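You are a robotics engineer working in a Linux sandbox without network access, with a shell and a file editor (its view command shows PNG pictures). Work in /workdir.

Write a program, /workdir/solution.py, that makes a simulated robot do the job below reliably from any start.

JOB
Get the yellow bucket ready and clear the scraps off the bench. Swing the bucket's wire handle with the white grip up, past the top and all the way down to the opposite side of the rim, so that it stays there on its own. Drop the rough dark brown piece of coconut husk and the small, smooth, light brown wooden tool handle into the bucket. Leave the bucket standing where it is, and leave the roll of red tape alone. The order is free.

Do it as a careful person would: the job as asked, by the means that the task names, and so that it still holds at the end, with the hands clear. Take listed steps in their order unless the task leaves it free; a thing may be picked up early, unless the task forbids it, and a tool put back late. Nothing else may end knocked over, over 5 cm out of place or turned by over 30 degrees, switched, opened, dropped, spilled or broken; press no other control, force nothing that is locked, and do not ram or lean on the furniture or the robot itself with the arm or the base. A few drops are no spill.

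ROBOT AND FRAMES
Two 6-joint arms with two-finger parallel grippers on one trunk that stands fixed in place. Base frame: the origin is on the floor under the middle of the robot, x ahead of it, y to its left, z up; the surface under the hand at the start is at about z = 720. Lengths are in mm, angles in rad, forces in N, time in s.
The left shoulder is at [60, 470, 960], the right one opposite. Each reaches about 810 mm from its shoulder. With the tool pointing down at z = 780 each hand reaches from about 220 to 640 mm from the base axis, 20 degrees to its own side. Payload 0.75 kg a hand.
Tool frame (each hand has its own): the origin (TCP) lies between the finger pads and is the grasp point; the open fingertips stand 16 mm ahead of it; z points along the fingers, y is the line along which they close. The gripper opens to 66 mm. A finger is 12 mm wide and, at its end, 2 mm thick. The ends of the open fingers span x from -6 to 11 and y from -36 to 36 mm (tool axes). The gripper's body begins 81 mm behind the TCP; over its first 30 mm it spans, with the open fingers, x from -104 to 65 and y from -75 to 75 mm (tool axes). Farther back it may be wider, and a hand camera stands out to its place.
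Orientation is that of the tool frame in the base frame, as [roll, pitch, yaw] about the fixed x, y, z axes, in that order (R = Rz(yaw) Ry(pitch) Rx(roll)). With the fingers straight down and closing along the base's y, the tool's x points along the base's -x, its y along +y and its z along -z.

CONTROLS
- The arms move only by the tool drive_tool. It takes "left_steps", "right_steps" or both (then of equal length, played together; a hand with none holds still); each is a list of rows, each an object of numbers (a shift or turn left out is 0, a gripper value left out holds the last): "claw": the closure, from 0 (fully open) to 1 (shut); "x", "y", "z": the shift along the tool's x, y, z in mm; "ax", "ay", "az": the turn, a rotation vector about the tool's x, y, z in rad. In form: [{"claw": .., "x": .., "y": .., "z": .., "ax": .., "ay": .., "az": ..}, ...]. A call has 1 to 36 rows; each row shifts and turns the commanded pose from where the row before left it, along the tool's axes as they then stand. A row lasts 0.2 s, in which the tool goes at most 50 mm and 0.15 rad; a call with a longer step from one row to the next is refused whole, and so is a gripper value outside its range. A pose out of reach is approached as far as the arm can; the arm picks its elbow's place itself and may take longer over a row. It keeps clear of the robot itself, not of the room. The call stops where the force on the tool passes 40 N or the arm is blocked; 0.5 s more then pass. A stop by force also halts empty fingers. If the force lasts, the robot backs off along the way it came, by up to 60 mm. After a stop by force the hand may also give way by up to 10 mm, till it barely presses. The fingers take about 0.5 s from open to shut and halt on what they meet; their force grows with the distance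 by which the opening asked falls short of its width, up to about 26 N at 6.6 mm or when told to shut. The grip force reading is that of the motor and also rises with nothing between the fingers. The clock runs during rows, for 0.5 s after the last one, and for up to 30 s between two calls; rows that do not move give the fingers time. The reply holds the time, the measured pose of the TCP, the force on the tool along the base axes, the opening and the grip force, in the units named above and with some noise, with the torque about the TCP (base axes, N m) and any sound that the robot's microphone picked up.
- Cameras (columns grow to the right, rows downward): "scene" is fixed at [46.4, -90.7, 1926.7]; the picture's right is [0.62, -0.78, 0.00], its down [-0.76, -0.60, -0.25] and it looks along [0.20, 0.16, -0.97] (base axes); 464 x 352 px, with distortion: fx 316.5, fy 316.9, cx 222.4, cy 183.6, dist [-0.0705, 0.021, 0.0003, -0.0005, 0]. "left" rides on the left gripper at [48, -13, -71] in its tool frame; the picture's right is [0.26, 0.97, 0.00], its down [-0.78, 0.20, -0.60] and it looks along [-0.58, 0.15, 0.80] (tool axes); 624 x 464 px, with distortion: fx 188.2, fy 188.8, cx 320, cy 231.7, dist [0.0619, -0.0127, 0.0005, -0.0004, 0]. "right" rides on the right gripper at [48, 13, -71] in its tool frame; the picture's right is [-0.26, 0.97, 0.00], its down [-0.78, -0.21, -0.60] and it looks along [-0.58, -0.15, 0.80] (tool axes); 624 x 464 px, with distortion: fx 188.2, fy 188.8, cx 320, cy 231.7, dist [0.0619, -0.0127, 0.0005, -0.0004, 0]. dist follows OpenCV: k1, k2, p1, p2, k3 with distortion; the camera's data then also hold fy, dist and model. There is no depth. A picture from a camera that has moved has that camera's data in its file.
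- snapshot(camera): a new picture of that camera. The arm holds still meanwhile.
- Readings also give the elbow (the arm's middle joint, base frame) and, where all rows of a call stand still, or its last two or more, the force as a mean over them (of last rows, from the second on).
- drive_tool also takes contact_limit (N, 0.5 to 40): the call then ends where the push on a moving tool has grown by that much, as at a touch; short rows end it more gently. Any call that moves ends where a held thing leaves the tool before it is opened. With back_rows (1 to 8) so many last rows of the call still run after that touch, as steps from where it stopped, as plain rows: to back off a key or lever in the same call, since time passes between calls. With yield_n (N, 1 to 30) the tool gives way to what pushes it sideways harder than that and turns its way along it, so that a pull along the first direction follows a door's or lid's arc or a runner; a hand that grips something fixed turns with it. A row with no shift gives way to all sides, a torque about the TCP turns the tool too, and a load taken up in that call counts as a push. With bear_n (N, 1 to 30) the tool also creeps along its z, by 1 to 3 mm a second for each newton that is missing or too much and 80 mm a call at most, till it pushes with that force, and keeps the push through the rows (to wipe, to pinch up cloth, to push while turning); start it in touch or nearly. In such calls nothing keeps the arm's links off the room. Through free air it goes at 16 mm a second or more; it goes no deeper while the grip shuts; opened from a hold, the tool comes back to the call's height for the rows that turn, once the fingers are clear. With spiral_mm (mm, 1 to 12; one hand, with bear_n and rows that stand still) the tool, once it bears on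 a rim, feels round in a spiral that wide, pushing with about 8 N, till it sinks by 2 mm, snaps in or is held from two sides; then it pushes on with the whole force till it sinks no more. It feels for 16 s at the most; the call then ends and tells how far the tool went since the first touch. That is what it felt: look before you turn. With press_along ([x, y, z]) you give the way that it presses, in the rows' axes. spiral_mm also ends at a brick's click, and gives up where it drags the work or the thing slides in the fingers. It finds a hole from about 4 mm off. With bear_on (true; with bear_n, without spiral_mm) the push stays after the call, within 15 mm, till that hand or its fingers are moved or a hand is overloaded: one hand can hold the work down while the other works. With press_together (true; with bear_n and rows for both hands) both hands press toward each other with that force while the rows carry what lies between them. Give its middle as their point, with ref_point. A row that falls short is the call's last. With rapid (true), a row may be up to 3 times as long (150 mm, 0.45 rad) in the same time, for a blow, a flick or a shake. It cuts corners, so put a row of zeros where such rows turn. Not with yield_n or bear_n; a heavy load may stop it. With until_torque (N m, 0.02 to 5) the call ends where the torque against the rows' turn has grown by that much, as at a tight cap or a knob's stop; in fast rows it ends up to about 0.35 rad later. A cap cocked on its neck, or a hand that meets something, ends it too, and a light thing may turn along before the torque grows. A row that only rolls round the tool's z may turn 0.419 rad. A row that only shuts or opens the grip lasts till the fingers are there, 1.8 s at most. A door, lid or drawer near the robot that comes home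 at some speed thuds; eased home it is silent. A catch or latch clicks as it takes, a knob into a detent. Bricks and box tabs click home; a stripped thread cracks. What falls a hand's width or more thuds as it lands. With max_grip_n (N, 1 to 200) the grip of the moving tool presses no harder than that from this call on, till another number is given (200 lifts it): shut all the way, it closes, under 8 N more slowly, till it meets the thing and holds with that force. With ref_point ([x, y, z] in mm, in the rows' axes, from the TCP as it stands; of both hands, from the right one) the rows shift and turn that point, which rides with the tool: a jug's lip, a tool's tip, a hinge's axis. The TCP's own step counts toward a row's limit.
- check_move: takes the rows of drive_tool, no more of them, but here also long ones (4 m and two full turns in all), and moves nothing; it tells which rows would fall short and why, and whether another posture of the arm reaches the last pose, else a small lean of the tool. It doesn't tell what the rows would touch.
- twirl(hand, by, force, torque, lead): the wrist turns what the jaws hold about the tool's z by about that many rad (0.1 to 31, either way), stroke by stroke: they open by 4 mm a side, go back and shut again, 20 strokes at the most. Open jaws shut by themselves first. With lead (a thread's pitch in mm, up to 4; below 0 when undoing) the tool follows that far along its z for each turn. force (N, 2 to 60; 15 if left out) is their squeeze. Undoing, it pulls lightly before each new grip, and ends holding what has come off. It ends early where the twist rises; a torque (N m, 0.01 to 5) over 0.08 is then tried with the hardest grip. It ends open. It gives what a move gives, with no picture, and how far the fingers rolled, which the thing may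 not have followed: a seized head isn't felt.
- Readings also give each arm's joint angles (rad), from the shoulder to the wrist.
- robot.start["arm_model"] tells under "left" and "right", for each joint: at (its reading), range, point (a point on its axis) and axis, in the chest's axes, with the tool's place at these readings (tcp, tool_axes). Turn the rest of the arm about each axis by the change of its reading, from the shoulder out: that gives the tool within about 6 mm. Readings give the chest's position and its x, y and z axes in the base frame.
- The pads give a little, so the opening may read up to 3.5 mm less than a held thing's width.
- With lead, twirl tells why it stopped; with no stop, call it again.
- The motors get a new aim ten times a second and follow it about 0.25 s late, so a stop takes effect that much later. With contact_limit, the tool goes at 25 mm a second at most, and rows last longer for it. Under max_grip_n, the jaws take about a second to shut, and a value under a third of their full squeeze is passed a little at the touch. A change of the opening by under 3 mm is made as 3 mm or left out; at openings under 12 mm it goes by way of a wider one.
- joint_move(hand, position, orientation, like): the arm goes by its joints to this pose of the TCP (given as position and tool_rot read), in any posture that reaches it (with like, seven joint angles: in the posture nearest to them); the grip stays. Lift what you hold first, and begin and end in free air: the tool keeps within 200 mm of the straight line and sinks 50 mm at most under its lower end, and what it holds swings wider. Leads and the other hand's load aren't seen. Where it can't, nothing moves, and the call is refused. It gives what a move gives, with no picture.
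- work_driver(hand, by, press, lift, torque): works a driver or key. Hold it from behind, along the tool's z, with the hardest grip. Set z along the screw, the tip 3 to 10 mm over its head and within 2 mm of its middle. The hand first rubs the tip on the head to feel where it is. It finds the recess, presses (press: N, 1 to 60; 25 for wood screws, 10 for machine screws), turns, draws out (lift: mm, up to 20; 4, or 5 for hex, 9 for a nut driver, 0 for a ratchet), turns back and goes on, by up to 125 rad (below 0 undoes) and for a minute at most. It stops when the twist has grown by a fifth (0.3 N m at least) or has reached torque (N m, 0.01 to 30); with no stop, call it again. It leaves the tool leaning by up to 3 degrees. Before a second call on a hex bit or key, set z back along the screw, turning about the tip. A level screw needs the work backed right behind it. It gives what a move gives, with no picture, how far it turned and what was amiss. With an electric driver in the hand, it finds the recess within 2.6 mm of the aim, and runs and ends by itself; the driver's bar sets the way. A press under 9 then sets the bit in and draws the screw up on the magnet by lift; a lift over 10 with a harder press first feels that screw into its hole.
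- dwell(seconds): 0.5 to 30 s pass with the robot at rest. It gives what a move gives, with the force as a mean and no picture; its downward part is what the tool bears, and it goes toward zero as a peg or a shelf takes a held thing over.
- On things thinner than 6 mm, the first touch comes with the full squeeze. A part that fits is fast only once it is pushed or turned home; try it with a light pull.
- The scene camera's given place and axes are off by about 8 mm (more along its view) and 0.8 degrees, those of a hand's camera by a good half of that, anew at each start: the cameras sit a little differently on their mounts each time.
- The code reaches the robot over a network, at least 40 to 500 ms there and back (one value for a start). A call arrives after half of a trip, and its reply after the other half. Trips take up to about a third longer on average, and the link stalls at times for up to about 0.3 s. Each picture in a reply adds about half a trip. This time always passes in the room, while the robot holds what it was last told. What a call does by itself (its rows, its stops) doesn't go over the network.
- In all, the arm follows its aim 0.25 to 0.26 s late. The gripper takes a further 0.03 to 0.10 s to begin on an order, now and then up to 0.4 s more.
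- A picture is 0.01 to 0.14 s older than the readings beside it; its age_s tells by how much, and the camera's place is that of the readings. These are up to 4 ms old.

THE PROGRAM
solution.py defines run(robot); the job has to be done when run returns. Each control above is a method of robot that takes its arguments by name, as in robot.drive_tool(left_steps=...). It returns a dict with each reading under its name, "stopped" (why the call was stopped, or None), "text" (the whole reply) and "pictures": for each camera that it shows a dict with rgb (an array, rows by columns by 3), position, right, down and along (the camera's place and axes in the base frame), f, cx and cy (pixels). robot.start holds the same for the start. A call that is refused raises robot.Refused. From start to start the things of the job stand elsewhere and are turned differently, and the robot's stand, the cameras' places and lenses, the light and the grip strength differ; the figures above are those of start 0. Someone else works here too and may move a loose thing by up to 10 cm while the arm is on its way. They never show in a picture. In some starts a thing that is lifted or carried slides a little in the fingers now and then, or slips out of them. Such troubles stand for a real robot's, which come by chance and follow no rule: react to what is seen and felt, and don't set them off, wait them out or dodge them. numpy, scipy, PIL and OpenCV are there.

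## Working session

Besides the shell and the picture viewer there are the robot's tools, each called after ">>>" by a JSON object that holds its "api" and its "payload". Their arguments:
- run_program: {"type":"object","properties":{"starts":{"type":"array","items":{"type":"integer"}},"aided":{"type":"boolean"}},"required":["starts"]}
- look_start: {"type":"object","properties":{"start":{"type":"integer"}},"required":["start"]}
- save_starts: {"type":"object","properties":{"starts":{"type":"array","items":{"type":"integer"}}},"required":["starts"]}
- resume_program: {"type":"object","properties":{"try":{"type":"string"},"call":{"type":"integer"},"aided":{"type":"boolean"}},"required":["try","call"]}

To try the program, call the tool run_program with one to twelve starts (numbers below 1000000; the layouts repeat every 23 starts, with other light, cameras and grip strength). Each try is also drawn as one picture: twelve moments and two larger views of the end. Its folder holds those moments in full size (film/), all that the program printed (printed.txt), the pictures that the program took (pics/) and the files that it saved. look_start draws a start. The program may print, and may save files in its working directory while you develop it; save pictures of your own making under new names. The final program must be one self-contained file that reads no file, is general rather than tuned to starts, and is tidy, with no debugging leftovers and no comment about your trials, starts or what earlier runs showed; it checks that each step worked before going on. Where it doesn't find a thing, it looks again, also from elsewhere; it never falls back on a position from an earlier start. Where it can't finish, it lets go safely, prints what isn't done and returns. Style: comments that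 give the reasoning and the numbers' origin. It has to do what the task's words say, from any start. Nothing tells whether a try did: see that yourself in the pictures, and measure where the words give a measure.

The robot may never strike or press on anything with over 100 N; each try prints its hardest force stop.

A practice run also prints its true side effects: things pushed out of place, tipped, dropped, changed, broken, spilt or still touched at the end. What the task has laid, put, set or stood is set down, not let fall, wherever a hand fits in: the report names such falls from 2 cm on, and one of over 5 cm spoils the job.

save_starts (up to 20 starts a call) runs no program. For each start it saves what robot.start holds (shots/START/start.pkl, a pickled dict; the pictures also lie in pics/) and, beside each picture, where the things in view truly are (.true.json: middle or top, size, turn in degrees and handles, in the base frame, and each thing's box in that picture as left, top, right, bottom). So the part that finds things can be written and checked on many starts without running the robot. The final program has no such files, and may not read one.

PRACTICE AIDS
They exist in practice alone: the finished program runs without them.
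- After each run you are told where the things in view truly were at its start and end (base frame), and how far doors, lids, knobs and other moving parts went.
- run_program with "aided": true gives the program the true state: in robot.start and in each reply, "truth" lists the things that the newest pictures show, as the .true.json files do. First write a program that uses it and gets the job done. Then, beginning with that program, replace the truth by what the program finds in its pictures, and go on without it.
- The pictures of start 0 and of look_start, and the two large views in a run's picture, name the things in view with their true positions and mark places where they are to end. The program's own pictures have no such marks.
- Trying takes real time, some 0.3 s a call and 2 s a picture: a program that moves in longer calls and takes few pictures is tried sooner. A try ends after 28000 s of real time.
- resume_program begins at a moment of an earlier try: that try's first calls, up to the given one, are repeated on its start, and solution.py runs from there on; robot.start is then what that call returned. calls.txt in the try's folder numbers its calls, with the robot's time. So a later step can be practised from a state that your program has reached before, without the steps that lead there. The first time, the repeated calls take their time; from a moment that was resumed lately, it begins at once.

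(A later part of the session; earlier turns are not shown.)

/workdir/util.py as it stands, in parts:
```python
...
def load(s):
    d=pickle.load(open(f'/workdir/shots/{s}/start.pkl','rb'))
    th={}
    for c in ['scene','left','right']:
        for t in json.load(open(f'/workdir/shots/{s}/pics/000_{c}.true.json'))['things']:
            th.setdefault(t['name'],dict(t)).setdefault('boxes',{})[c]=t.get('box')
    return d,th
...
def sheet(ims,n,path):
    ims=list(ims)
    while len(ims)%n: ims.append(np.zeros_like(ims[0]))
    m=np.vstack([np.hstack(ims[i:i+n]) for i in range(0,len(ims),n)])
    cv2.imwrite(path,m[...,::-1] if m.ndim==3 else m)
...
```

```bash
cd /workdir && cat src/a_head.py src/b_see.py
```

```text
"""Swing a bucket's handle over to the far side and drop two scraps into the bucket.

The scene camera tells roughly where things are. It and the arms' readings are both off by
more than a grasp allows, so every last approach is aimed with the hand's own camera, whose
place on the hand is first measured from the fingers that it sees.

Lengths are in mm and angles in rad, unless a comment says degrees. A pose is a pair: the
TCP's position and the matrix of the tool's axes, both in the base frame.
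"""
from dataclasses import dataclass
from itertools import product

import cv2
import numpy as np
from scipy.ndimage import map_coordinates
from scipy.optimize import least_squares
from scipy.spatial.transform import Rotation

UP = np.array([0.0, 0.0, 1.0])
BENCH = 720.0

# The robot, from its description and its arm model.
SIDE = {"left": 1, "right": -1}
UPPER_ARM, FOREARM, HAND = 305.9, 300.0, 200.0
CRANK = np.arctan2(60, 300)  # the upper arm's lean when its joint reads zero
REACH = 590.0  # shoulder to wrist; short of a straight arm, so that corrections still fit
OPEN = 66.0
# The joints' ranges less a margin. The wrist stays bent one way, so it never has to flip.
JOINT_MIN = np.array([-2.9, -1.7, 0.3, -2.8, 0.25, -2.8])
JOINT_MAX = np.array([2.9, 1.15, 2.95, 2.8, 2.1, 2.8])
# Measured in pictures: the middle of the fingers' ends, and the plate that carries the arms.
TIP = np.array([3.5, 0.0, 16.0])
PLATE_FRONT, PLATE_BOTTOM, PLATE_TOP = 178.0, 785.0, 838.0

# The bucket and its handle, measured in pictures.
FOOT_RADIUS, RIM_RADIUS, RIM_Z = 103.0, 139.0, BENCH + 265
HINGE_Z = BENCH + 245
BAIL_RADIUS = 149.0  # hinge to the middle of the white grip
REST = np.radians(-3)  # on either side the handle rests this far under the level
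GRIP_RADIUS, GRIP_LENGTH = 10.0, 92.0

WOOD, HUSK = "wooden tool handle", "piece of coconut husk"
# Length, width and height for each way of lying: the husk stands on edge or lies flat.
SHAPES = {WOOD: [(75, 25, 25)], HUSK: [(139, 27, 56), (139, 56, 27)]}


class Setback(Exception):
    """A step did not work; the caller may look again and repeat it."""


# ---------------------------------------------------------------- geometry

def unit(v):
    v = np.asarray(v, float)
    return v / np.linalg.norm(v, axis=-1, keepdims=True)


def at_height(point, z):
    return np.array([point[0], point[1], z])


def rotation(vector):
    return Rotation.from_rotvec(vector).as_matrix()


def turn_between(axes, to_axes):
    return Rotation.from_matrix(to_axes @ axes.T).as_rotvec()


def rot_y(a):
    return np.array([[np.cos(a), 0, np.sin(a)], [0, 1, 0], [-np.sin(a), 0, np.cos(a)]])


def rot_z(a):
    return np.array([[np.cos(a), -np.sin(a), 0], [np.sin(a), np.cos(a), 0], [0, 0, 1]])


def tool_axes(pointing, closing):
    z = unit(pointing)
    y = unit(closing - z * np.dot(closing, z))
    return np.column_stack([np.cross(y, z), y, z])


DOWN = tool_axes(-UP, np.array([0, 1, 0]))


def line(start, end, step=30.0):
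    """Poses on the straight way from start (left out) to end, one for each row."""
    shift, turn = end[0] - start[0], turn_between(start[1], end[1])
    n = 1 + int(max(np.linalg.norm(shift) / step, np.linalg.norm(turn) / 0.12))
    return [(start[0] + shift * k / n, rotation(turn * k / n) @ start[1]) for k in range(1, n + 1)]


def disc(size):
    return cv2.getStructuringElement(cv2.MORPH_ELLIPSE, (size, size))


def morph(mask, operation, size):
    return cv2.morphologyEx(mask.astype(np.uint8), operation, disc(size)) > 0


def blobs(mask, least):
    """The connected parts of a mask with at least so many pixels, largest first."""
    _, labels, stats, _ = cv2.connectedComponentsWithStats(mask.astype(np.uint8))
    areas = stats[1:, cv2.CC_STAT_AREA]
    return [labels == k + 1 for k in np.argsort(-areas) if areas[k] >= least]


def outline(blob):
    contours, _ = cv2.findContours(blob.astype(np.uint8), cv2.RETR_EXTERNAL, cv2.CHAIN_APPROX_NONE)
    return np.vstack(contours)[:, 0]


def pixels(mask):
    return np.argwhere(mask)[:, ::-1]


def sample(image, where, outside=0.0):
    return map_coordinates(image.astype(np.float32), [where[..., 1], where[..., 0]],
                           order=1, cval=outside)


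# ---------------------------------------------------------------- seeing

class View:
    """A picture with its camera's geometry and with colours freed of light and cast."""

    def __init__(self, picture):
        self.eye = np.array(picture["position"], float)
        self.axes = np.array([picture["right"], picture["down"], picture["along"]], float)
        self.focal = np.array([picture["f"], picture.get("fy", picture["f"])])
        self.middle = np.array([picture["cx"], picture["cy"]])
        self.dist = np.array(picture.get("dist", np.zeros(5)), float)
        self.rgb = cv2.GaussianBlur(np.asarray(picture["rgb"], np.float32), (0, 0), 0.8)
        self.blind = np.zeros(self.rgb.shape[:2], bool)  # where the hand's own fingers are

        # Log ratios don't change with brightness, and the grey bench and floor give their zero.
        # As (redness, yellowness) both scraps read (0.19, 0.19), the bucket (0.25, 0.4 to 3),
        # the tape (0.7, 0) and the pale planks behind the bench (0.08, 0.15).
        red, self.light, blue = np.moveaxis(np.log(self.rgb + 6), 2, 0)
        redness, yellowness = red - self.light, self.light - blue
        grey = (abs(redness) < 0.25) & (abs(yellowness) < 0.25)
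        grey &= (self.rgb[..., 1] > 60) & (self.rgb[..., 1] < 215)
        self.redness = redness - (np.median(redness[grey]) if grey.any() else 0)
        self.yellowness = yellowness - (np.median(yellowness[grey]) if grey.any() else 0)
        least = np.where(self.rgb[..., 1] > 235, 0.12, 0.35)  # overexposed yellow is pale
        self.yellow = (self.yellowness > least) & (self.yellowness > 1.8 * self.redness)
        self.yellow &= self.redness > -0.15

    def _distort(self, xy):
        k1, k2, p1, p2, k3 = self.dist
        x, y = xy[..., 0], xy[..., 1]
        r2 = np.minimum(x * x + y * y, 5.0)  # past the corners the polynomial folds back
        gain = 1 + r2 * (k1 + r2 * (k2 + r2 * k3))
        return np.stack([x * gain + 2 * p1 * x * y + p2 * (r2 + 2 * x * x),
                         y * gain + 2 * p2 * x * y + p1 * (r2 + 2 * y * y)], -1)

    def project(self, points):
        local = (points - self.eye) @ self.axes.T
        xy = np.clip(local[..., :2] / np.maximum(local[..., 2:], 1e-3), -9, 9)
        return self._distort(xy) * self.focal + self.middle

    def rays(self, where):
        seen = (where - self.middle) / self.focal
        xy = seen.copy()
        for _ in range(12):
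            xy += seen - self._distort(xy)
        return unit(np.c_[xy, np.ones(len(xy))] @ self.axes)

    def on_level(self, where, z):
        rays = self.rays(where)
        return self.eye + rays * (z - self.eye[2]) / np.minimum(rays[:, 2:], -1e-3)


def finger_edges(sign):
    """One open finger's outline as its camera sees it: its end, its pad's edge and its back's.

    Each edge is given by points and by the way out of the finger, in tool axes. The slopes
    come from a fit to pictures of the fingers.
    """
    end = [[x, sign * 33, 16] for x in np.linspace(0, 7, 8)]
    pad = [[-1.3 - 0.356 * s, sign * (33 + 0.097 * s), 16 - s] for s in np.linspace(1, 40, 12)]
    back = [[8.3 + 0.197 * s, sign * (35.6 + 0.44 * s), 16 - s] for s in np.linspace(1, 28, 12)]
    return [(np.array(end), [0, -0.5 * sign, 0.85]), (np.array(pad), [-0.7, -0.7 * sign, 0]),
            (np.array(back), [0.7, 0.7 * sign, 0])]


def measure_mount(view, pose):
    """How far a hand's camera sits from its given place (tool axes), and what its fingers hide.

    The camera is shifted until the fingers' known outline lies on dark-to-light edges.
    """
    position, axes = pose
    edges = finger_edges(1) + finger_edges(-1)
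    points = np.vstack([p for p, _ in edges])
    outward = np.vstack([np.tile(out, (len(p), 1)) for p, out in edges])

    def seen(local):
        return view.project(position + local @ axes.T)

    shift = np.zeros(3)
    for count, step, width in ((9, 2.0, 1.5), (5, 0.6, 0.7), (4, 0.2, 0.5)):
        shifts = shift + step * np.array(list(product(range(-count, count + 1), repeat=3)))
        light = cv2.GaussianBlur(view.light, (0, 0), 1.3 * width)
        local = points - shifts[:, None]
        contrast = (sample(light, seen(local + width * outward))
                    - sample(light, seen(local - width * outward)))
        shift = shifts[np.tanh(contrast / 0.8).mean(1).argmax()]

    blind = np.zeros(view.blind.shape, np.uint8)
    for sign in (1, -1):
        end, pad, back = (seen(p - shift) for p, _ in finger_edges(sign))
        far = [edge[0] + 15 * (edge[-1] - edge[0]) for edge in (pad, back)]
        cv2.fillConvexPoly(blind, cv2.convexHull(np.int32(np.vstack([end, pad, back, *far]))), 1)
    return shift, morph(blind, cv2.MORPH_DILATE, 7)


def find_bucket(view):
    """The middle of the bucket's rim in a view from above, or None.

    A circle of the rim's size is laid on the yellow outline; an arm may hide half of it.
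    """
    parts = blobs(morph(view.yellow & ~view.blind, cv2.MORPH_OPEN, 5), 500)
    if not parts:
        return None
    edge = view.on_level(outline(parts[0]), RIM_Z)[:, :2]
    centres = edge.mean(0) + np.array(list(product(range(-140, 141, 4), repeat=2)))
    votes = (abs(np.linalg.norm(edge[::2] - centres[:, None], axis=2) - RIM_RADIUS) < 5).sum(1)
    fit = least_squares(lambda c: np.linalg.norm(edge - c, axis=1) - RIM_RADIUS,
                        centres[votes.argmax()], loss="cauchy", f_scale=4)
    spokes = (edge - fit.x)[abs(fit.fun) < 8]
    sectors = np.unique(np.degrees(np.arctan2(spokes[:, 1], spokes[:, 0])) // 10)
    return at_height(fit.x, RIM_Z) if len(sectors) >= 18 else None


def find_swing_direction(view, bucket):
    """The level direction from the resting grip to the bucket's middle, or None.

    From above, the grip is the pale stretch on a ring just outside the rim.
    """
    headings = np.radians(np.arange(-80, 81))
    ahead = np.c_[np.cos(headings), np.sin(headings), 0 * headings]
    ring = at_height(bucket, HINGE_Z) - np.arange(151, 168, 2)[:, None, None] * ahead
    pale = sample(view.rgb[..., 2], view.project(ring)).mean(0)  # yellow has next to no blue
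    pale = np.clip(pale / (np.median(pale) + 1) - 1, 0, 0.6)
    score = np.convolve(pale, np.ones(33) / 33, "same")  # the grip spans 33 degrees of the rim
    return ahead[score.argmax()] if score.max() > 0.15 else None


def find_grip(view, guess, along):
    """The middle of the grip, seen square on against the bucket's yellow wall, or None.

    A rounded bar of the grip's size is fitted to its outline, which also gives the distance.
    """
    wall = morph(view.yellow & ~view.blind, cv2.MORPH_ERODE, 7).astype(np.float32)
    near_wall = cv2.GaussianBlur(wall, (0, 0), 4)
    # Colour is blurred; the true edge is where about half of the wall's yellow is left.
    colour = view.rgb[..., 1] * (1 - np.exp(-view.yellowness))
    wall_colour = cv2.GaussianBlur(wall * colour, (0, 0), 4) / (near_wall + 1e-6)
    hole = ((colour < 0.55 * wall_colour) | ~view.yellow) & ~view.blind
    hole &= morph(view.yellow, cv2.MORPH_CLOSE, 61)
    # An opening by half of the grip's width takes the wire off it.
    width = 2 * GRIP_RADIUS * view.focal[0] / np.linalg.norm(guess - view.eye)
    half = GRIP_LENGTH / 2 - GRIP_RADIUS

    def misses(values, rays):
        """By how many pixels each ray misses the bar's outline, and where along the bar."""
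        axis, centre = unit(along + values[3] * UP), values[:3] - view.eye
        offset, slope = np.cross(rays, centre), np.cross(rays, axis)
        place = np.clip(-(offset * slope).sum(1) / (slope * slope).sum(1), -half, half)[:, None]
        miss = np.linalg.norm(offset + place * slope, axis=1) - GRIP_RADIUS
        return miss / np.linalg.norm(centre + place * axis, axis=1) * view.focal[0], place

    for blob in blobs(morph(hole, cv2.MORPH_OPEN, int(width / 2) | 1), 400):
        edge = outline(blob)
        edge = edge[sample(near_wall, edge) > 0.05]
        if len(edge) < 80:
            continue
        rays = view.rays(edge)
        start = view.eye + unit(rays.mean(0)) * np.linalg.norm(guess - view.eye)
        fit = least_squares(lambda v: misses(v, rays)[0] - 0.5, [*start, 0], loss="soft_l1")
        place = misses(fit.x, rays)[1][abs(fit.fun) < 2]
        both_ends = min((place == half).sum(), (place == -half).sum()) >= 8
        if both_ends and np.median(abs(fit.fun)) < 1.2 and np.linalg.norm(fit.x[:3] - guess) < 70:
            return fit.x[:3]
    return None


def find_wire_side(view, bucket, ahead):
    """Which way the wire runs from its lug, seen from the side: 1 ahead, -1 back, 0 not seen.

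    Only a handle that is all the way down has the bucket's outer wall behind its wire.
    """
    parts = blobs(morph(morph(view.yellow & ~view.blind, cv2.MORPH_OPEN, 3), cv2.MORPH_CLOSE, 11),
                  3000)
    if not parts:
        return 0
    streak = cv2.morphologyEx(view.yellowness, cv2.MORPH_CLOSE, disc(11))
    wire = (view.yellowness < 0.45 * streak) & morph(parts[0], cv2.MORPH_ERODE, 7)
    toward = unit(at_height(bucket - view.eye, 0))

    def bearing(mask):
        rays = view.rays(pixels(mask))
        return np.arctan2(rays @ unit(ahead - toward * (ahead @ toward)), rays @ toward)

    # Bearings count from the middle of the bucket's outline, so the hand's own error drops out.
    low, high = np.percentile(bearing(parts[0]), [1, 99])
    place = (2 * bearing(wire) - low - high) / (high - low)
    bins = np.linspace(0.35, 0.85, 11)
    forward, backward = ((np.histogram(s * place, bins)[0] > 1).mean() for s in (1, -1))
    return int(np.sign(forward - backward)) if abs(forward - backward) > 0.5 else 0


@dataclass
class Scrap:
    centre: np.ndarray
    along: np.ndarray
    size: tuple
    misfit: float  # about 1 when the outline has just the expected size
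    whole: bool  # False when part of it may be hidden


# The part of the bench that the arms can reach, as a map with cells of 2 mm.
BENCH_MAP = np.stack(np.meshgrid(np.arange(130, 700, 2.0), np.arange(-700, 600, 2.0),
                                 [BENCH + 20], indexing="ij"), -1)[:, :, 0]


def find_tape(view):
    """The middle of the red tape, a ring 62 mm wide, or None."""
    red = (view.redness > 0.4) & (abs(view.yellowness) < 0.15) & ~view.blind
    for blob in blobs(sample(red, view.project(BENCH_MAP)) > 0.5, 250):
        points = BENCH_MAP[blob]
        spokes = np.linalg.norm(points - points.mean(0), axis=1)
        if 18 < spokes.mean() < 34 and spokes.max() < 50:
            return points.mean(0)
    return None


def find_scraps(view, kind):
    """Brown patches on the grey bench that have this scrap's size and shade, best first."""
    where = view.project(BENCH_MAP)
    redness, yellowness, light = (sample(m, where) for m in
                                  (view.redness, view.yellowness, view.light))
    # The blurred fringes of the bucket and the tape pass through brown, so they count as hidden.
    vivid = morph((view.yellowness > 0.7) | (view.redness > 0.5), cv2.MORPH_OPEN, 3)
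    hidden = sample(view.blind | morph(vivid, cv2.MORPH_DILATE, 5), where, outside=1) > 0.3
    brown = (redness > 0.11) & (yellowness > 0.09) & (redness < yellowness + 0.1) & ~hidden
    brown = morph(morph(brown, cv2.MORPH_CLOSE, 3), cv2.MORPH_OPEN, 5)  # cables are thinner
    found = []
    for blob in blobs(brown, 100):
        around = morph(blob, cv2.MORPH_DILATE, 17) & ~morph(blob, cv2.MORPH_DILATE, 5) & ~hidden
        if around.sum() < 50 or (redness + yellowness < 0.17)[around].mean() < 0.5:
            continue
        if not (0.14 < np.median(redness[blob]) < 0.3 and np.median(yellowness[blob]) < 0.45):
            continue
        # The wood is about 0.3 lighter than the bench around it, the husk 0.4 darker.
        shade = np.median(light[blob]) - np.median(light[around])
        darkest, lightest = (0.15, 0.8) if kind == WOOD else (-1.0, -0.05)
        wrong_shade = max(0, darkest - shade, shade - lightest)
        # A heap of red and yellow cable is brown only on average, and ragged in outline.
        mottle = np.subtract(*np.percentile((redness - yellowness)[blob], [75, 25]))
        ragged = max(0, 1 - blob.sum() / cv2.contourArea(cv2.convexHull(outline(blob))))
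        whole = not (morph(blob, cv2.MORPH_DILATE, 5) & hidden).any()
        for size in SHAPES[kind]:
            rays = BENCH_MAP[blob] - view.eye
            points = view.eye + rays * (BENCH + size[2] / 2 - view.eye[2]) / rays[:, 2:]
            # Taken as an ellipsoid, a slanting view adds a known part of its height to its spread.
            slant = rays.mean(0)[:2] / rays.mean(0)[2] * size[2] / 4
            spread = np.cov(points[:, :2].T)
            along = np.linalg.eigh(spread - np.outer(slant, slant))[1][:, 1]
            across = np.array([-along[1], along[0]])
            longer, wider = (np.log(np.sqrt(d @ spread @ d) / np.hypot(extent / 4, d @ slant))
                             for d, extent in ((along, size[0]), (across, size[1])))
            if not whole:
                longer, wider = max(longer, longer / 3), max(wider, wider / 2)
            misfit = np.linalg.norm([longer / 0.12, wider / 0.2, wrong_shade / 0.08,
                                     mottle / 0.04, ragged / 0.08, not whole])
            if misfit < 3.5:
                found.append(Scrap(points.mean(0), at_height(along, 0), size, misfit, whole))
    return sorted(found, key=lambda scrap: scrap.misfit)
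```

```bash
cd /workdir && cat src/c_arm.py; cat util.py; cat t1.py; ls; ls runs
```

```text
# ---------------------------------------------------------------- arms and free space

def shoulder(hand):
    return np.array([60.0, 470.0 * SIDE[hand], 960.0])


def rest_pose(hand):
    return np.array([300.0, 470.0 * SIDE[hand], 1140.0]), DOWN


def elbow_at(hand, joints):
    return shoulder(hand) + UPPER_ARM * (rot_z(joints[0]) @ rot_y(joints[1] + CRANK))[:, 2]


def pose_at(hand, joints):
    forearm = rot_z(joints[0]) @ rot_y(joints[1] + joints[2])
    axes = forearm @ rot_z(joints[3]) @ rot_y(joints[4]) @ rot_z(joints[5])
    return elbow_at(hand, joints) + FOREARM * forearm[:, 2] + HAND * axes[:, 2], axes


def joints_for(hand, pose):
    """The six joint angles for a pose, elbow up; a pose out of reach gives a straight arm."""
    wrist = pose[0] - HAND * pose[1][:, 2] - shoulder(hand)
    far = np.clip(np.linalg.norm(wrist), 50, UPPER_ARM + FOREARM - 0.01)
    heading, slope = np.arctan2(wrist[1], wrist[0]), np.arctan2(np.hypot(*wrist[:2]), wrist[2])
    upper = slope - np.arccos((UPPER_ARM**2 + far**2 - FOREARM**2) / (2 * UPPER_ARM * far)) - CRANK
    fore = slope + np.arccos((FOREARM**2 + far**2 - UPPER_ARM**2) / (2 * FOREARM * far))
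    m = (rot_z(heading) @ rot_y(fore)).T @ pose[1]
    return np.array([heading, upper, fore - upper, np.arctan2(m[1, 2], m[0, 2]),
                     np.arccos(np.clip(m[2, 2], -1, 1)), np.arctan2(m[2, 1], -m[2, 0])])


def reachable(hand, pose):
    if np.linalg.norm(pose[0] - HAND * pose[1][:, 2] - shoulder(hand)) > REACH:
        return False
    joints = joints_for(hand, pose)
    return bool((joints > JOINT_MIN).all() and (joints < JOINT_MAX).all())


def hand_balls(hand, opening=OPEN, load=()):
    """Balls (x, y, z, radius in tool axes) that cover a hand; the first six are its fingers."""
    finger = [(3.5, 2, 11, 5), (2, 7, -4, 11), (0, 16, -29, 18), (0, 20, -54, 24), (0, 18, -85, 26)]
    balls = [(x, s * (opening / 2 + y), z, r) for x, y, z, r in finger for s in (1, -1)]
    balls += [(0, 40, -100, 32), (0, -40, -100, 32),  # the fingers' rail
              (48, -13 * SIDE[hand], -75, 20),  # the camera
              (-45, 0, -118, 28), (-82, 0, -112, 36),  # the bracket opposite to it
              (0, 0, -140, 45), (0, 0, -HAND, 45)]  # the motor and the wrist
    return np.array([*balls, *load], float)


class Room:
    """What the arms have to keep clear of."""

    def __init__(self):
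        self.bucket = None
        self.tape = None

    def gaps(self, centres, radii):
        """Each ball's distance from the robot's plate, the bucket and the tape."""
        x, z = centres[:, 0], centres[:, 2]
        gaps = [np.hypot(np.maximum(x - PLATE_FRONT, 0), z - np.clip(z, PLATE_BOTTOM, PLATE_TOP))]
        if self.bucket is not None:
            r = np.linalg.norm((centres - self.bucket)[:, :2], axis=1)
            wall = np.interp(z, [BENCH, RIM_Z], [FOOT_RADIUS, RIM_RADIUS - 6])
            gaps.append(np.hypot(r - wall, np.maximum(z - RIM_Z, 0)) - 2)
            gaps.append(np.hypot(r - RIM_RADIUS - 3, z - HINGE_Z - 5) - 14)  # lip and handle
        if self.tape is not None:
            r = np.linalg.norm((centres - self.tape)[:, :2], axis=1)
            gaps.append(np.hypot(np.maximum(r - 31, 0), np.maximum(z - BENCH - 19, 0)))
        return np.min(gaps, 0) - radii

    def clearance(self, hand, pose, balls, bench=True):
        """The least distance of a hand and its forearm from anything, with or without the bench."""
        centres, radii = pose[0] + balls[:, :3] @ pose[1].T, balls[:, 3]
        # The arm's own base is a post about 150 mm wide up to just over the shoulder.
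        post = centres - shoulder(hand)
        own = np.hypot(np.hypot(post[:, 0], post[:, 1]), np.maximum(post[:, 2], 0)) - 75 - radii
        forearm = np.linspace(pose[0] - HAND * pose[1][:, 2],
                              elbow_at(hand, joints_for(hand, pose)), 7)
        centres, radii = np.vstack([centres, forearm]), np.r_[radii, [38.0] * 7]
        least = min(self.gaps(centres, radii).min(), own.min())
        return min(least, (centres[:, 2] - radii).min() - BENCH) if bench else least


class Arm:
    """One arm with its hand and camera.

    The joints are soft, so the hand rests up to 2 cm off its command. Every move is therefore
    reckoned from the measured pose: an offset that stays the same then drops out.
    """

    def __init__(self, robot, hand, room):
        self.robot, self.hand, self.room = robot, hand, room
        self.mount = None
        self.load = ()  # balls around what the hand holds
        self._read(robot.start)
        self.row_axes = self.pose[1]  # rows are given in the axes of the commanded pose

    def _read(self, reply):
        axes = Rotation.from_euler("xyz", reply[f"{self.hand}_tool_rot"]).as_matrix()
        self.pose = np.array(reply[f"{self.hand}_position"], float), axes
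        self.gap = reply[f"{self.hand}_finger_gap"]

    def follow(self, poses, opening=None, **options):
        """Pass through the poses; returns why the robot stopped early, or None."""
        last = self.pose
        for first in range(0, len(poses), 36):
            rows = []
            for pose in poses[first:first + 36]:
                turn = turn_between(last[1], pose[1])
                values = [*((pose[0] - last[0]) @ self.row_axes), *(turn @ self.row_axes)]
                rows.append(dict(zip(("x", "y", "z", "ax", "ay", "az"), map(float, values))))
                self.row_axes, last = rotation(turn) @ self.row_axes, pose
            if opening is not None:
                rows[0]["claw"] = float(np.clip(1 - opening / OPEN, 0, 1))
            try:
                reply = self.robot.drive_tool(**{f"{self.hand}_steps": rows}, **options)
            except self.robot.Refused as refusal:
                self.row_axes = self.pose[1]
                raise Setback(f"a move was refused: {refusal}") from refusal
            self._read(reply)
            if reply["stopped"] or np.linalg.norm(turn_between(self.row_axes, self.pose[1])) > 0.1:
                self.row_axes = self.pose[1]
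                return reply["stopped"] or "the arm fell short"
        return None

    def move(self, poses, opening=None, **options):
        stopped = self.follow(poses, opening, **options)
        if stopped:
            raise Setback(f"the {self.hand} arm stopped: {stopped}")

    def straight(self, pose, step=30.0, opening=None):
        self.move(line(self.pose, pose, step), opening)

    def settle(self, pose, within=2.5, step=15.0):
        """Go straight to a pose, then work off what the joints' friction has left over."""
        for _ in range(5):
            self.straight(pose, step)
            if np.linalg.norm(self.pose[0] - pose[0]) < within:
                return
        if np.linalg.norm(self.pose[0] - pose[0]) > within + 6:
            raise Setback(f"the {self.hand} hand doesn't get to its place")

    def fingers(self, opening, force=200):
        self.move([self.pose], opening, max_grip_n=force)

    def travel(self, goal, margin=45.0):
        """Go to a distant pose by turning the joints evenly, over a detour if there is no room."""
        balls = hand_balls(self.hand, self.gap, self.load)

        def clearance(pose):
            return self.room.clearance(self.hand, pose, balls)

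        def way_through(stops):
            poses = []
            for start, end in zip(stops, stops[1:]):
                a, b = joints_for(self.hand, start), joints_for(self.hand, end)
                fine = [pose_at(self.hand, q) for q in np.linspace(a, b, 9)]
                rows = 8 * max(max(np.linalg.norm(q[0] - p[0]) / 32,
                                   np.linalg.norm(turn_between(p[1], q[1])) / 0.125)
                               for p, q in zip(fine, fine[1:]))
                poses += [pose_at(self.hand, q) for q in np.linspace(a, b, int(rows) + 2)[1:]]
            return poses

        def ways_out(pose):
            back = -pose[1][:, 2]
            shifts = (90 * back, 120 * UP, 60 * back + 160 * UP, 280 * UP, 120 * back + 240 * UP)
            outs = [(pose[0] + shift, pose[1]) for shift in shifts]
            return [[]] + [[out] for out in outs if reachable(self.hand, out)]

        enough = min(margin, clearance(self.pose) - 2, clearance(goal) - 2)
        routes = product(ways_out(self.pose), ([], [rest_pose(self.hand)]), ways_out(goal))
        ways = sorted((way_through([self.pose, *a, *b, *c, goal]) for a, b, c in routes), key=len)
        best, best_room = None, min(10.0, enough - 3)
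        for way in ways:
            room = min(map(clearance, way))
            if room > best_room:
                best, best_room = way, room
            if room >= enough:
                break
        if best is None:
            raise Setback(f"no free way for the {self.hand} arm")
        self.move(best)

    def park(self):
        goal = rest_pose(self.hand)
        if (np.linalg.norm(self.pose[0] - goal[0]) > 70
                or np.linalg.norm(turn_between(self.pose[1], goal[1])) > 0.2):
            self.travel(goal)

    def look(self):
        """A view from the open hand. The first one, taken over the bench, measures the mount."""
        self.move([self.pose])  # a row at rest, so that the picture is as new as the readings
        view = View(self.robot.snapshot(camera=self.hand)["pictures"][self.hand])
        if self.mount is None:
            self.mount = measure_mount(view, self.pose)
        view.eye += self.pose[1] @ self.mount[0]
        view.blind = self.mount[1]
        return view


import pickle,json,numpy as np,cv2
def load(s):
    d=pickle.load(open(f'/workdir/shots/{s}/start.pkl','rb'))
    th={}
    for c in ['scene','left','right']:
        for t in json.load(open(f'/workdir/shots/{s}/pics/000_{c}.true.json'))['things']:
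            th.setdefault(t['name'],dict(t)).setdefault('boxes',{})[c]=t.get('box')
    return d,th
def crop(im,box,m=12,size=460):
    l,t,r,b=box; c=((l+r)/2,(t+b)/2); h=max(r-l,b-t)/2+m; s=size/2/h
    M=np.array([[s,0,size/2-s*c[0]],[0,s,size/2-s*c[1]]])
    return cv2.warpAffine(im,M,(size,size),flags=cv2.INTER_CUBIC)
def sheet(ims,n,path):
    ims=list(ims)
    while len(ims)%n: ims.append(np.zeros_like(ims[0]))
    m=np.vstack([np.hstack(ims[i:i+n]) for i in range(0,len(ims),n)])
    cv2.imwrite(path,m[...,::-1] if m.ndim==3 else m)
def proj(p,P,pos=None,C=None):
    C=np.array([p['right'],p['down'],p['along']]) if C is None else C
    X=(np.asarray(P,float)-(p['position'] if pos is None else pos))@C.T
    x=X[...,0]/X[...,2];y=X[...,1]/X[...,2];r=x*x+y*y;k1,k2,p1,p2,k3=p['dist'];g=1+k1*r+k2*r*r
    return np.stack([p['cx']+p['f']*(x*g+2*p1*x*y+p2*(r+2*x*x)),p['cy']+p['fy']*(y*g+p1*(r+2*y*y)+2*p2*x*y)],-1)
def top(p,c,z,half,res):
    a=np.arange(half,-half,-res);X,Y=np.meshgrid(a,a,indexing='ij')
    uv=proj(p,np.stack([X+c[0],Y+c[1],0*X+z],-1)).astype(np.float32)
    return cv2.remap(p['rgb'],uv[...,0],uv[...,1],cv2.INTER_CUBIC)
def rays(p,uv,C=None):
    C=np.array([p['right'],p['down'],p['along']]) if C is None else C
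    K=np.array([[p['f'],0,p['cx']],[0,p['fy'],p['cy']],[0,0,1]])
    n=cv2.undistortPointsIter(np.asarray(uv,float).reshape(-1,1,2),K,np.asarray(p['dist'],float),None,None,(3,30,1e-4))[:,0]
    d=np.c_[n,np.ones(len(n))]@C
    return d/np.linalg.norm(d,axis=1,keepdims=True)
from util import *
import part as S, time
np.set_printoptions(precision=1,suppress=True,linewidth=200)
T=np.load('camT.npy')
for s in range(23):
    d,th=load(s); v=S.View(d['pictures']['scene']); t0=time.time(); b=S.find_bucket(v); f=S.find_swing_direction(v,b)
    o=[s,(b-th['bucket']['centre'])[:2],None if f is None else round(np.degrees(np.arctan2(f[1],f[0]))),'T' if S.find_tape(v) is not None else '-']
    V={'s':v}
    for k,h in enumerate(S.SIDE):
        w=S.View(d['pictures'][h]);R=S.Rotation.from_euler('xyz',d[h+'_tool_rot']).as_matrix()
        sh,w.blind=S.measure_mount(w,(np.array(d[h+'_position']),R)); w.eye+=R@sh; V[h[0]]=w; o.append(round(np.linalg.norm(sh-T[2*s+k]-[3.5,0,0]),1))
    for kind,n in((S.WOOD,'loose wooden handle'),(S.HUSK,'piece of coconut husk')):
        o.append('|')
        for c,w in V.items():
            for x in [x for i,x in enumerate(S.find_scraps(w,kind)) if i==0 or np.linalg.norm(x.centre-th[n]['centre'])>100]:
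                o.append(f"{c}:{np.linalg.norm((x.centre-th[n]['centre'])[:2]):.0f}mm,{(np.degrees(np.arctan2(x.along[1],x.along[0]))-th[n]['yaw']+90)%180-90:.0f}d,m{x.misfit:.1f}{'' if x.whole else 'p'}{'F' if x.size[1]>50 else ''}")
    print(*o)
bfit.py
camT.npy
fing.py
fing2.py
gfit.py
kin.py
part.py
pics
runs
shots
solution.py
src
start0
t1.py
util.py
003_start6
004_start1
005_start1
```

```bash
cd /workdir && cat solution.py; cat runs/005_start1/printed.txt | cut -c1-250 | head -80
```

```text
import numpy as np, cv2, pickle
from scipy.spatial.transform import Rotation as Rot
SIDE={'left':1,'right':-1}
UPPER,FORE,HAND=305.9,300.,200.
CRANK=np.arctan2(60,300)
LO=np.array([-3.05,-1.815,0.035,-3.05,-1.83,-3.05]);HI=np.array([3.05,1.2217,3.107,3.05,2.199,3.05])
def shoulder(h): return np.array([60.,470.*SIDE[h],960.])
def rz(a): c,s=np.cos(a),np.sin(a); return np.array([[c,-s,0],[s,c,0],[0,0,1.]])
def ry(a): c,s=np.cos(a),np.sin(a); return np.array([[c,0,s],[0,1.,0],[-s,0,c]])
def unit(v): v=np.asarray(v,float); return v/np.linalg.norm(v)
def frame(z,y):
    z=unit(z); y=unit(np.asarray(y,float)-z*np.dot(y,z)); return np.column_stack([np.cross(y,z),y,z])
def fk(h,q):
    A=rz(q[0]); e=shoulder(h)+A@ry(q[1]+CRANK)[:,2]*UPPER
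    B=A@ry(q[1]+q[2]); w=e+B[:,2]*FORE
    R=B@rz(q[3])@ry(q[4])@rz(q[5]); return w+HAND*R[:,2],R
def ik(h,p,R,flip=False):
    w=p-HAND*R[:,2]-shoulder(h); d=np.linalg.norm(w)
    if d>=UPPER+FORE or d<50: return None
    az=np.arctan2(w[1],w[0]); el=np.arctan2(np.hypot(w[0],w[1]),w[2])
    a=np.arccos((UPPER**2+d*d-FORE**2)/(2*UPPER*d)); b=np.arccos((FORE**2+d*d-UPPER**2)/(2*FORE*d))
    q2=el-a-CRANK; q3=el+b-q2
    M=(rz(az)@ry(el+b)).T@R; s=-1 if flip else 1
    return np.array([az,q2,q3,np.arctan2(s*M[1,2],s*M[0,2]),s*np.arccos(np.clip(M[2,2],-1,1)),np.arctan2(s*M[2,1],-s*M[2,0])])
def margin(q): return -9 if q is None else min((q-LO).min(),(HI-q).min())
class Arm:
    def __init__(s,robot,h):
        s.robot,s.h=robot,h; s.note(robot.start); s.p,s.R=s.mp.copy(),s.mR.copy()
    def note(s,r):
        s.r=r; s.mp=np.array(r[s.h+'_position']); s.mR=Rot.from_euler('xyz',r[s.h+'_tool_rot']).as_matrix()
    def play(s,poses,claw=None,**kw):
        rows=[]
        for p,R in poses:
            d=s.R.T@(p-s.p); a=Rot.from_matrix(s.R.T@R).as_rotvec()
            row=dict(zip(['x','y','z','ax','ay','az'],map(float,[*d,*a])))
            if claw is not None: row['claw']=claw
            rows.append(row); s.p,s.R=p,R
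        for i in range(0,len(rows),36):
            s.note(s.robot.drive_tool(**{s.h+'_steps':rows[i:i+36]},**kw))
        r=s.r
        print(s.h,'t',r['t'],'cmd',s.p.round(1),'err',(s.mp-s.p).round(1),np.degrees(Rot.from_matrix(s.mR@s.R.T).as_rotvec()).round(1),'F',r[s.h+'_ft_force'],'gap',r[s.h+'_finger_gap'],r['stopped'],list(r['pictures']))
        return r
    def line(s,p,R=None,step=35,turn=.12,**kw):
        p=np.array(p,float); R=s.R if R is None else R
        a=Rot.from_matrix(s.R.T@R).as_rotvec()
        n=int(max(np.linalg.norm(p-s.p)/step,np.linalg.norm(a)/turn))+1
        return s.play([(s.p+(p-s.p)*k/n,s.R@Rot.from_rotvec(a*k/n).as_matrix()) for k in range(1,n+1)],**kw)
def tool(t,az):
    t,az=np.radians([t,az])
    return frame([np.cos(t)*np.cos(az),np.sin(az),-np.sin(t)*np.cos(az)],[-np.sin(t),0,-np.cos(t)])
def run(robot):
    np.set_printoptions(precision=2,suppress=True,linewidth=200)
    T={t['name']:t for t in robot.start['truth']}
    B=np.array(T['bucket handle']['pivot']); G=np.array(T['bucket handle']['handles'][0])
    a=Arm(robot,'right'); log=[]
    def snap(c='right'):
        a.line(a.p)
        r=robot.snapshot(camera=c); r['read']=a.r; log.append(r); pickle.dump(log,open('log.pkl','wb'))
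        print('   ',len(log)-1,[(t['name'],t.get('now'),t.get('handles'),t['centre']) for t in r['truth'] if 'bucket' in t['name']]); return r
    D=frame([0,0,-1],[0,1,0])
    a.line([380,-350,1050],D); snap()
    a.line([330,-300,1130],frame([.2,1,-1],[-1,0,0])); snap()
    a.line([392,-270,1000],frame([0,1,-.5],[-1,0,0])); snap()
    a.line([330,-300,1130],D)
    a.line(G+[-60,-30,130],frame([.6,.1,-1],[0,1,0])); snap()
    R=tool(30,0); a.line(G-R[:,2]*110+[0,35,30],R); snap()
    R=tool(25,0); a.line(G-R[:,2]*60+[0,35,20],R); snap()
    R=tool(25,20); a.line(G-R[:,2]*60+[0,40,20],R); snap()
    R=tool(25,45); a.line(G+[-50,0,30],R); snap()
    R=tool(25,20); tip=R@[3.5,33,16]
    g=lambda al:B+147*np.array([-np.cos(np.radians(al)),0,np.sin(np.radians(al))])
    a.line(g(-3)+[-20,0,-10]-tip,R)
    a.line(g(-3)+[4,0,-15]-tip,R,step=5); snap()
    a.play([(g(al)+[4,0,-9]-tip,R) for al in range(-3,12,2)]); snap()
    a.play([(g(al)+[4+(al-12)*.5,0,-9]-tip,R) for al in range(12,31,3)]); snap()
    a.line(a.p+[-50,0,0]); snap()
    robot.dwell(seconds=3); snap()
right t 1.9 cmd [ 380. -350. 1050.] err [-0.9 -0.9  2.8] [-0.1  0.1  0. ] F [-2.9, -2.3, 1.4] gap 66.0 None []
right t 2.7 cmd [ 380. -350. 1050.] err [ 0.1 -0.7  2.7] [-0.1 -0.2 -0.1] F [-0.5, -0.8, 3.1] gap 66.0 None []
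    0 [('bucket handle', 93.0, [[247.0, 13.0, 957.0]], [260.0, 12.0, 958.0]), ('bucket', None, None, [392.0, 13.0, 852.0])]
right t 6.2 cmd [ 330. -300. 1130.] err [ 1.9 -0.6 -1.2] [-0.4 -0.  -0.3] F [6.8, 2.8, 4.0] gap 66.0 None []
right t 7.0 cmd [ 330. -300. 1130.] err [ 1.8 -0.5 -0.9] [-0.3 -0.  -0.3] F [5.8, 3.8, 3.4] gap 66.0 None []
    1 [('bucket handle', 93.0, [[247.0, 13.0, 957.0]], [260.0, 12.0, 958.0]), ('bucket', None, None, [392.0, 13.0, 852.0])]
right t 8.7 cmd [ 392. -270. 1000.] err [-1.7 -0.8  3. ] [-0.9 -0.5  0.1] F [-1.8, 1.4, 2.7] gap 66.0 None []
right t 9.5 cmd [ 392. -270. 1000.] err [-1.4 -0.4  2.3] [-0.8 -0.3  0.1] F [-2.3, 1.9, 3.8] gap 66.0 None []
    2 [('bucket handle', 93.0, [[247.0, 13.0, 957.0]], [260.0, 12.0, 958.0]), ('bucket', None, None, [392.0, 13.0, 852.0])]
right t 13.5 cmd [ 330. -300. 1130.] err [-2.  -2.  -1.5] [ 0.1 -0.2  0.1] F [-9.9, -7.3, -11.8] gap 66.0 None []
right t 16.1 cmd [ 187.  -17. 1087.] err [-0.4 -1.3 -4.9] [-1.1  0.1  0.2] F [0.0, -19.0, -9.0] gap 66.0 None []
right t 16.9 cmd [ 187.  -17. 1087.] err [ 0.   0.5 -4.7] [-0.8 -0.2  0. ] F [0.9, 2.1, 3.7] gap 66.0 None []
    3 [('bucket handle', 93.0, [[247.0, 13.0, 957.0]], [260.0, 12.0, 958.0]), ('bucket', None, None, [392.0, 13.0, 852.0])]
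right t 20.5 cmd [ 151.7   48.  1042. ] err [-0.   0.  -2.9] [-0.3 -0.  -0.3] F [-1.6, 7.0, 5.9] gap 66.0 None []
right t 21.3 cmd [ 151.7   48.  1042. ] err [-0.  -0.1 -4.3] [-0.5  0.  -0.2] F [-1.9, 7.7, 5.4] gap 66.0 None []
    4 [('bucket handle', 93.0, [[247.0, 13.0, 957.0]], [260.0, 12.0, 958.0]), ('bucket', None, None, [392.0, 13.0, 852.0])]
right t 22.4 cmd [ 192.6   48.  1002.4] err [-2.6 -0.5 -0.9] [-0.2 -0.2 -0.3] F [-1.4, 3.8, 5.5] gap 66.0 None []
right t 23.2 cmd [ 192.6   48.  1002.4] err [-2.3 -0.3 -1.2] [-0.2 -0.3 -0.1] F [-0.7, 3.7, 5.6] gap 66.0 None []
    5 [('bucket handle', 93.0, [[247.0, 13.0, 957.0]], [260.0, 12.0, 958.0]), ('bucket', None, None, [392.0, 13.0, 852.0])]
right t 24.6 cmd [ 195.9   32.5 1000.8] err [ -1.2   1.2 -17.7] [-2.3 -0.6 -0.4] F [-2.4, 18.4, -2.7] gap 66.0 None []
right t 25.4 cmd [ 195.9   32.5 1000.8] err [ -1.3   0.9 -17.9] [-2.4 -0.8 -0.2] F [-3.1, 18.5, -2.9] gap 66.0 None []
    6 [('bucket handle', 93.0, [[247.0, 13.0, 957.0]], [260.0, 12.0, 958.0]), ('bucket', None, None, [392.0, 13.0, 852.0])]
right t 26.9 cmd [197.  13. 987.] err [ -1.    1.1 -14.2] [-1.8 -0.3 -0.4] F [-1.6, 14.3, -5.2] gap 66.0 None []
right t 27.7 cmd [197.  13. 987.] err [ -1.2   0.8 -14.1] [-1.9 -0.5  0. ] F [-1.2, 14.8, -5.8] gap 66.0 None []
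    7 [('bucket handle', 93.0, [[247.0, 13.0, 957.0]], [260.0, 12.0, 958.0]), ('bucket', None, None, [392.0, 13.0, 852.0])]
right t 29.2 cmd [224.4  10.8 984.1] err [ 1.8 -2.4 -2.8] [-0.8 -0.3  0.1] F [1.4, -14.6, 0.2] gap 66.0 None []
right t 30.8 cmd [248.4  10.8 979.1] err [-1.9 -2.  -3.9] [-0.9 -0.1 -0.3] F [-3.0, -11.9, 1.8] gap 66.0 None []
right t 31.6 cmd [248.4  10.8 979.1] err [-1.7 -2.  -3.9] [-0.9 -0.1 -0.3] F [-2.9, -11.6, 1.8] gap 66.0 None []
    8 [('bucket handle', 93.0, [[248.0, 12.0, 957.0]], [261.0, 12.0, 958.0]), ('bucket', None, None, [393.0, 13.0, 852.0])]
right t 34.0 cmd [ 250.9   10.8 1020.8] err [ -2.5   0.5 -23.1] [-2.8  0.2  0.3] F [-0.2, -1.2, -10.5] gap 66.0 None []
right t 34.8 cmd [ 250.9   10.8 1020.8] err [ -2.4   0.5 -22.7] [-2.8  0.2  0.3] F [-0.8, -1.1, -9.7] gap 66.0 None []
    9 [('bucket handle', 84.0, [[249.0, 13.0, 980.0]], [262.0, 13.0, 979.0]), ('bucket', None, None, [394.0, 13.0, 852.0])]
right t 36.9 cmd [ 276.9   10.8 1066.3] err [ -2.    0.9 -22.8] [-3.   0.1 -0.2] F [-1.6, 0.1, -8.6] gap 66.0 None []
right t 37.7 cmd [ 276.9   10.8 1066.3] err [ -1.7   0.8 -22.5] [-3.   0.1 -0.2] F [-2.1, -0.2, -8.5] gap 66.0 None []
    10 [('bucket handle', 65.6, [[277.0, 13.0, 1025.0]], [289.0, 13.0, 1020.0]), ('bucket', None, None, [410.0, 13.0, 852.0])]
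right t 38.8 cmd [ 226.9   10.8 1066.3] err [  0.6   2.3 -15. ] [-2.2 -0.2  0. ] F [0.5, 18.2, -0.4] gap 66.0 None []
right t 39.6 cmd [ 226.9   10.8 1066.3] err [  0.1   2.1 -14.9] [-2.1 -0.3 -0. ] F [1.6, 18.1, -1.0] gap 66.0 None []
    11 [('bucket handle', 93.0, [[264.0, 13.0, 957.0]], [277.0, 13.0, 958.0]), ('bucket', None, None, [410.0, 13.0, 852.0])]
right t 44.1 cmd [ 226.9   10.8 1066.3] err [  0.1   2.1 -14.9] [-2.1 -0.3 -0. ] F [2.4, 18.0, -1.0] gap 66.0 None []
    12 [('bucket handle', 93.0, [[264.0, 13.0, 957.0]], [277.0, 13.0, 958.0]), ('bucket', None, None, [410.0, 13.0, 852.0])]
```

```bash
cd /workdir && python -c "
from util import *
L=pickle.load(open('runs/005_start1/log.pkl','rb'))
sheet([L[i]['pictures']['right']['rgb'] for i in (1,3,4,5,8,10)],3,'pics/z.png')
"
```

```text
(no output)
```

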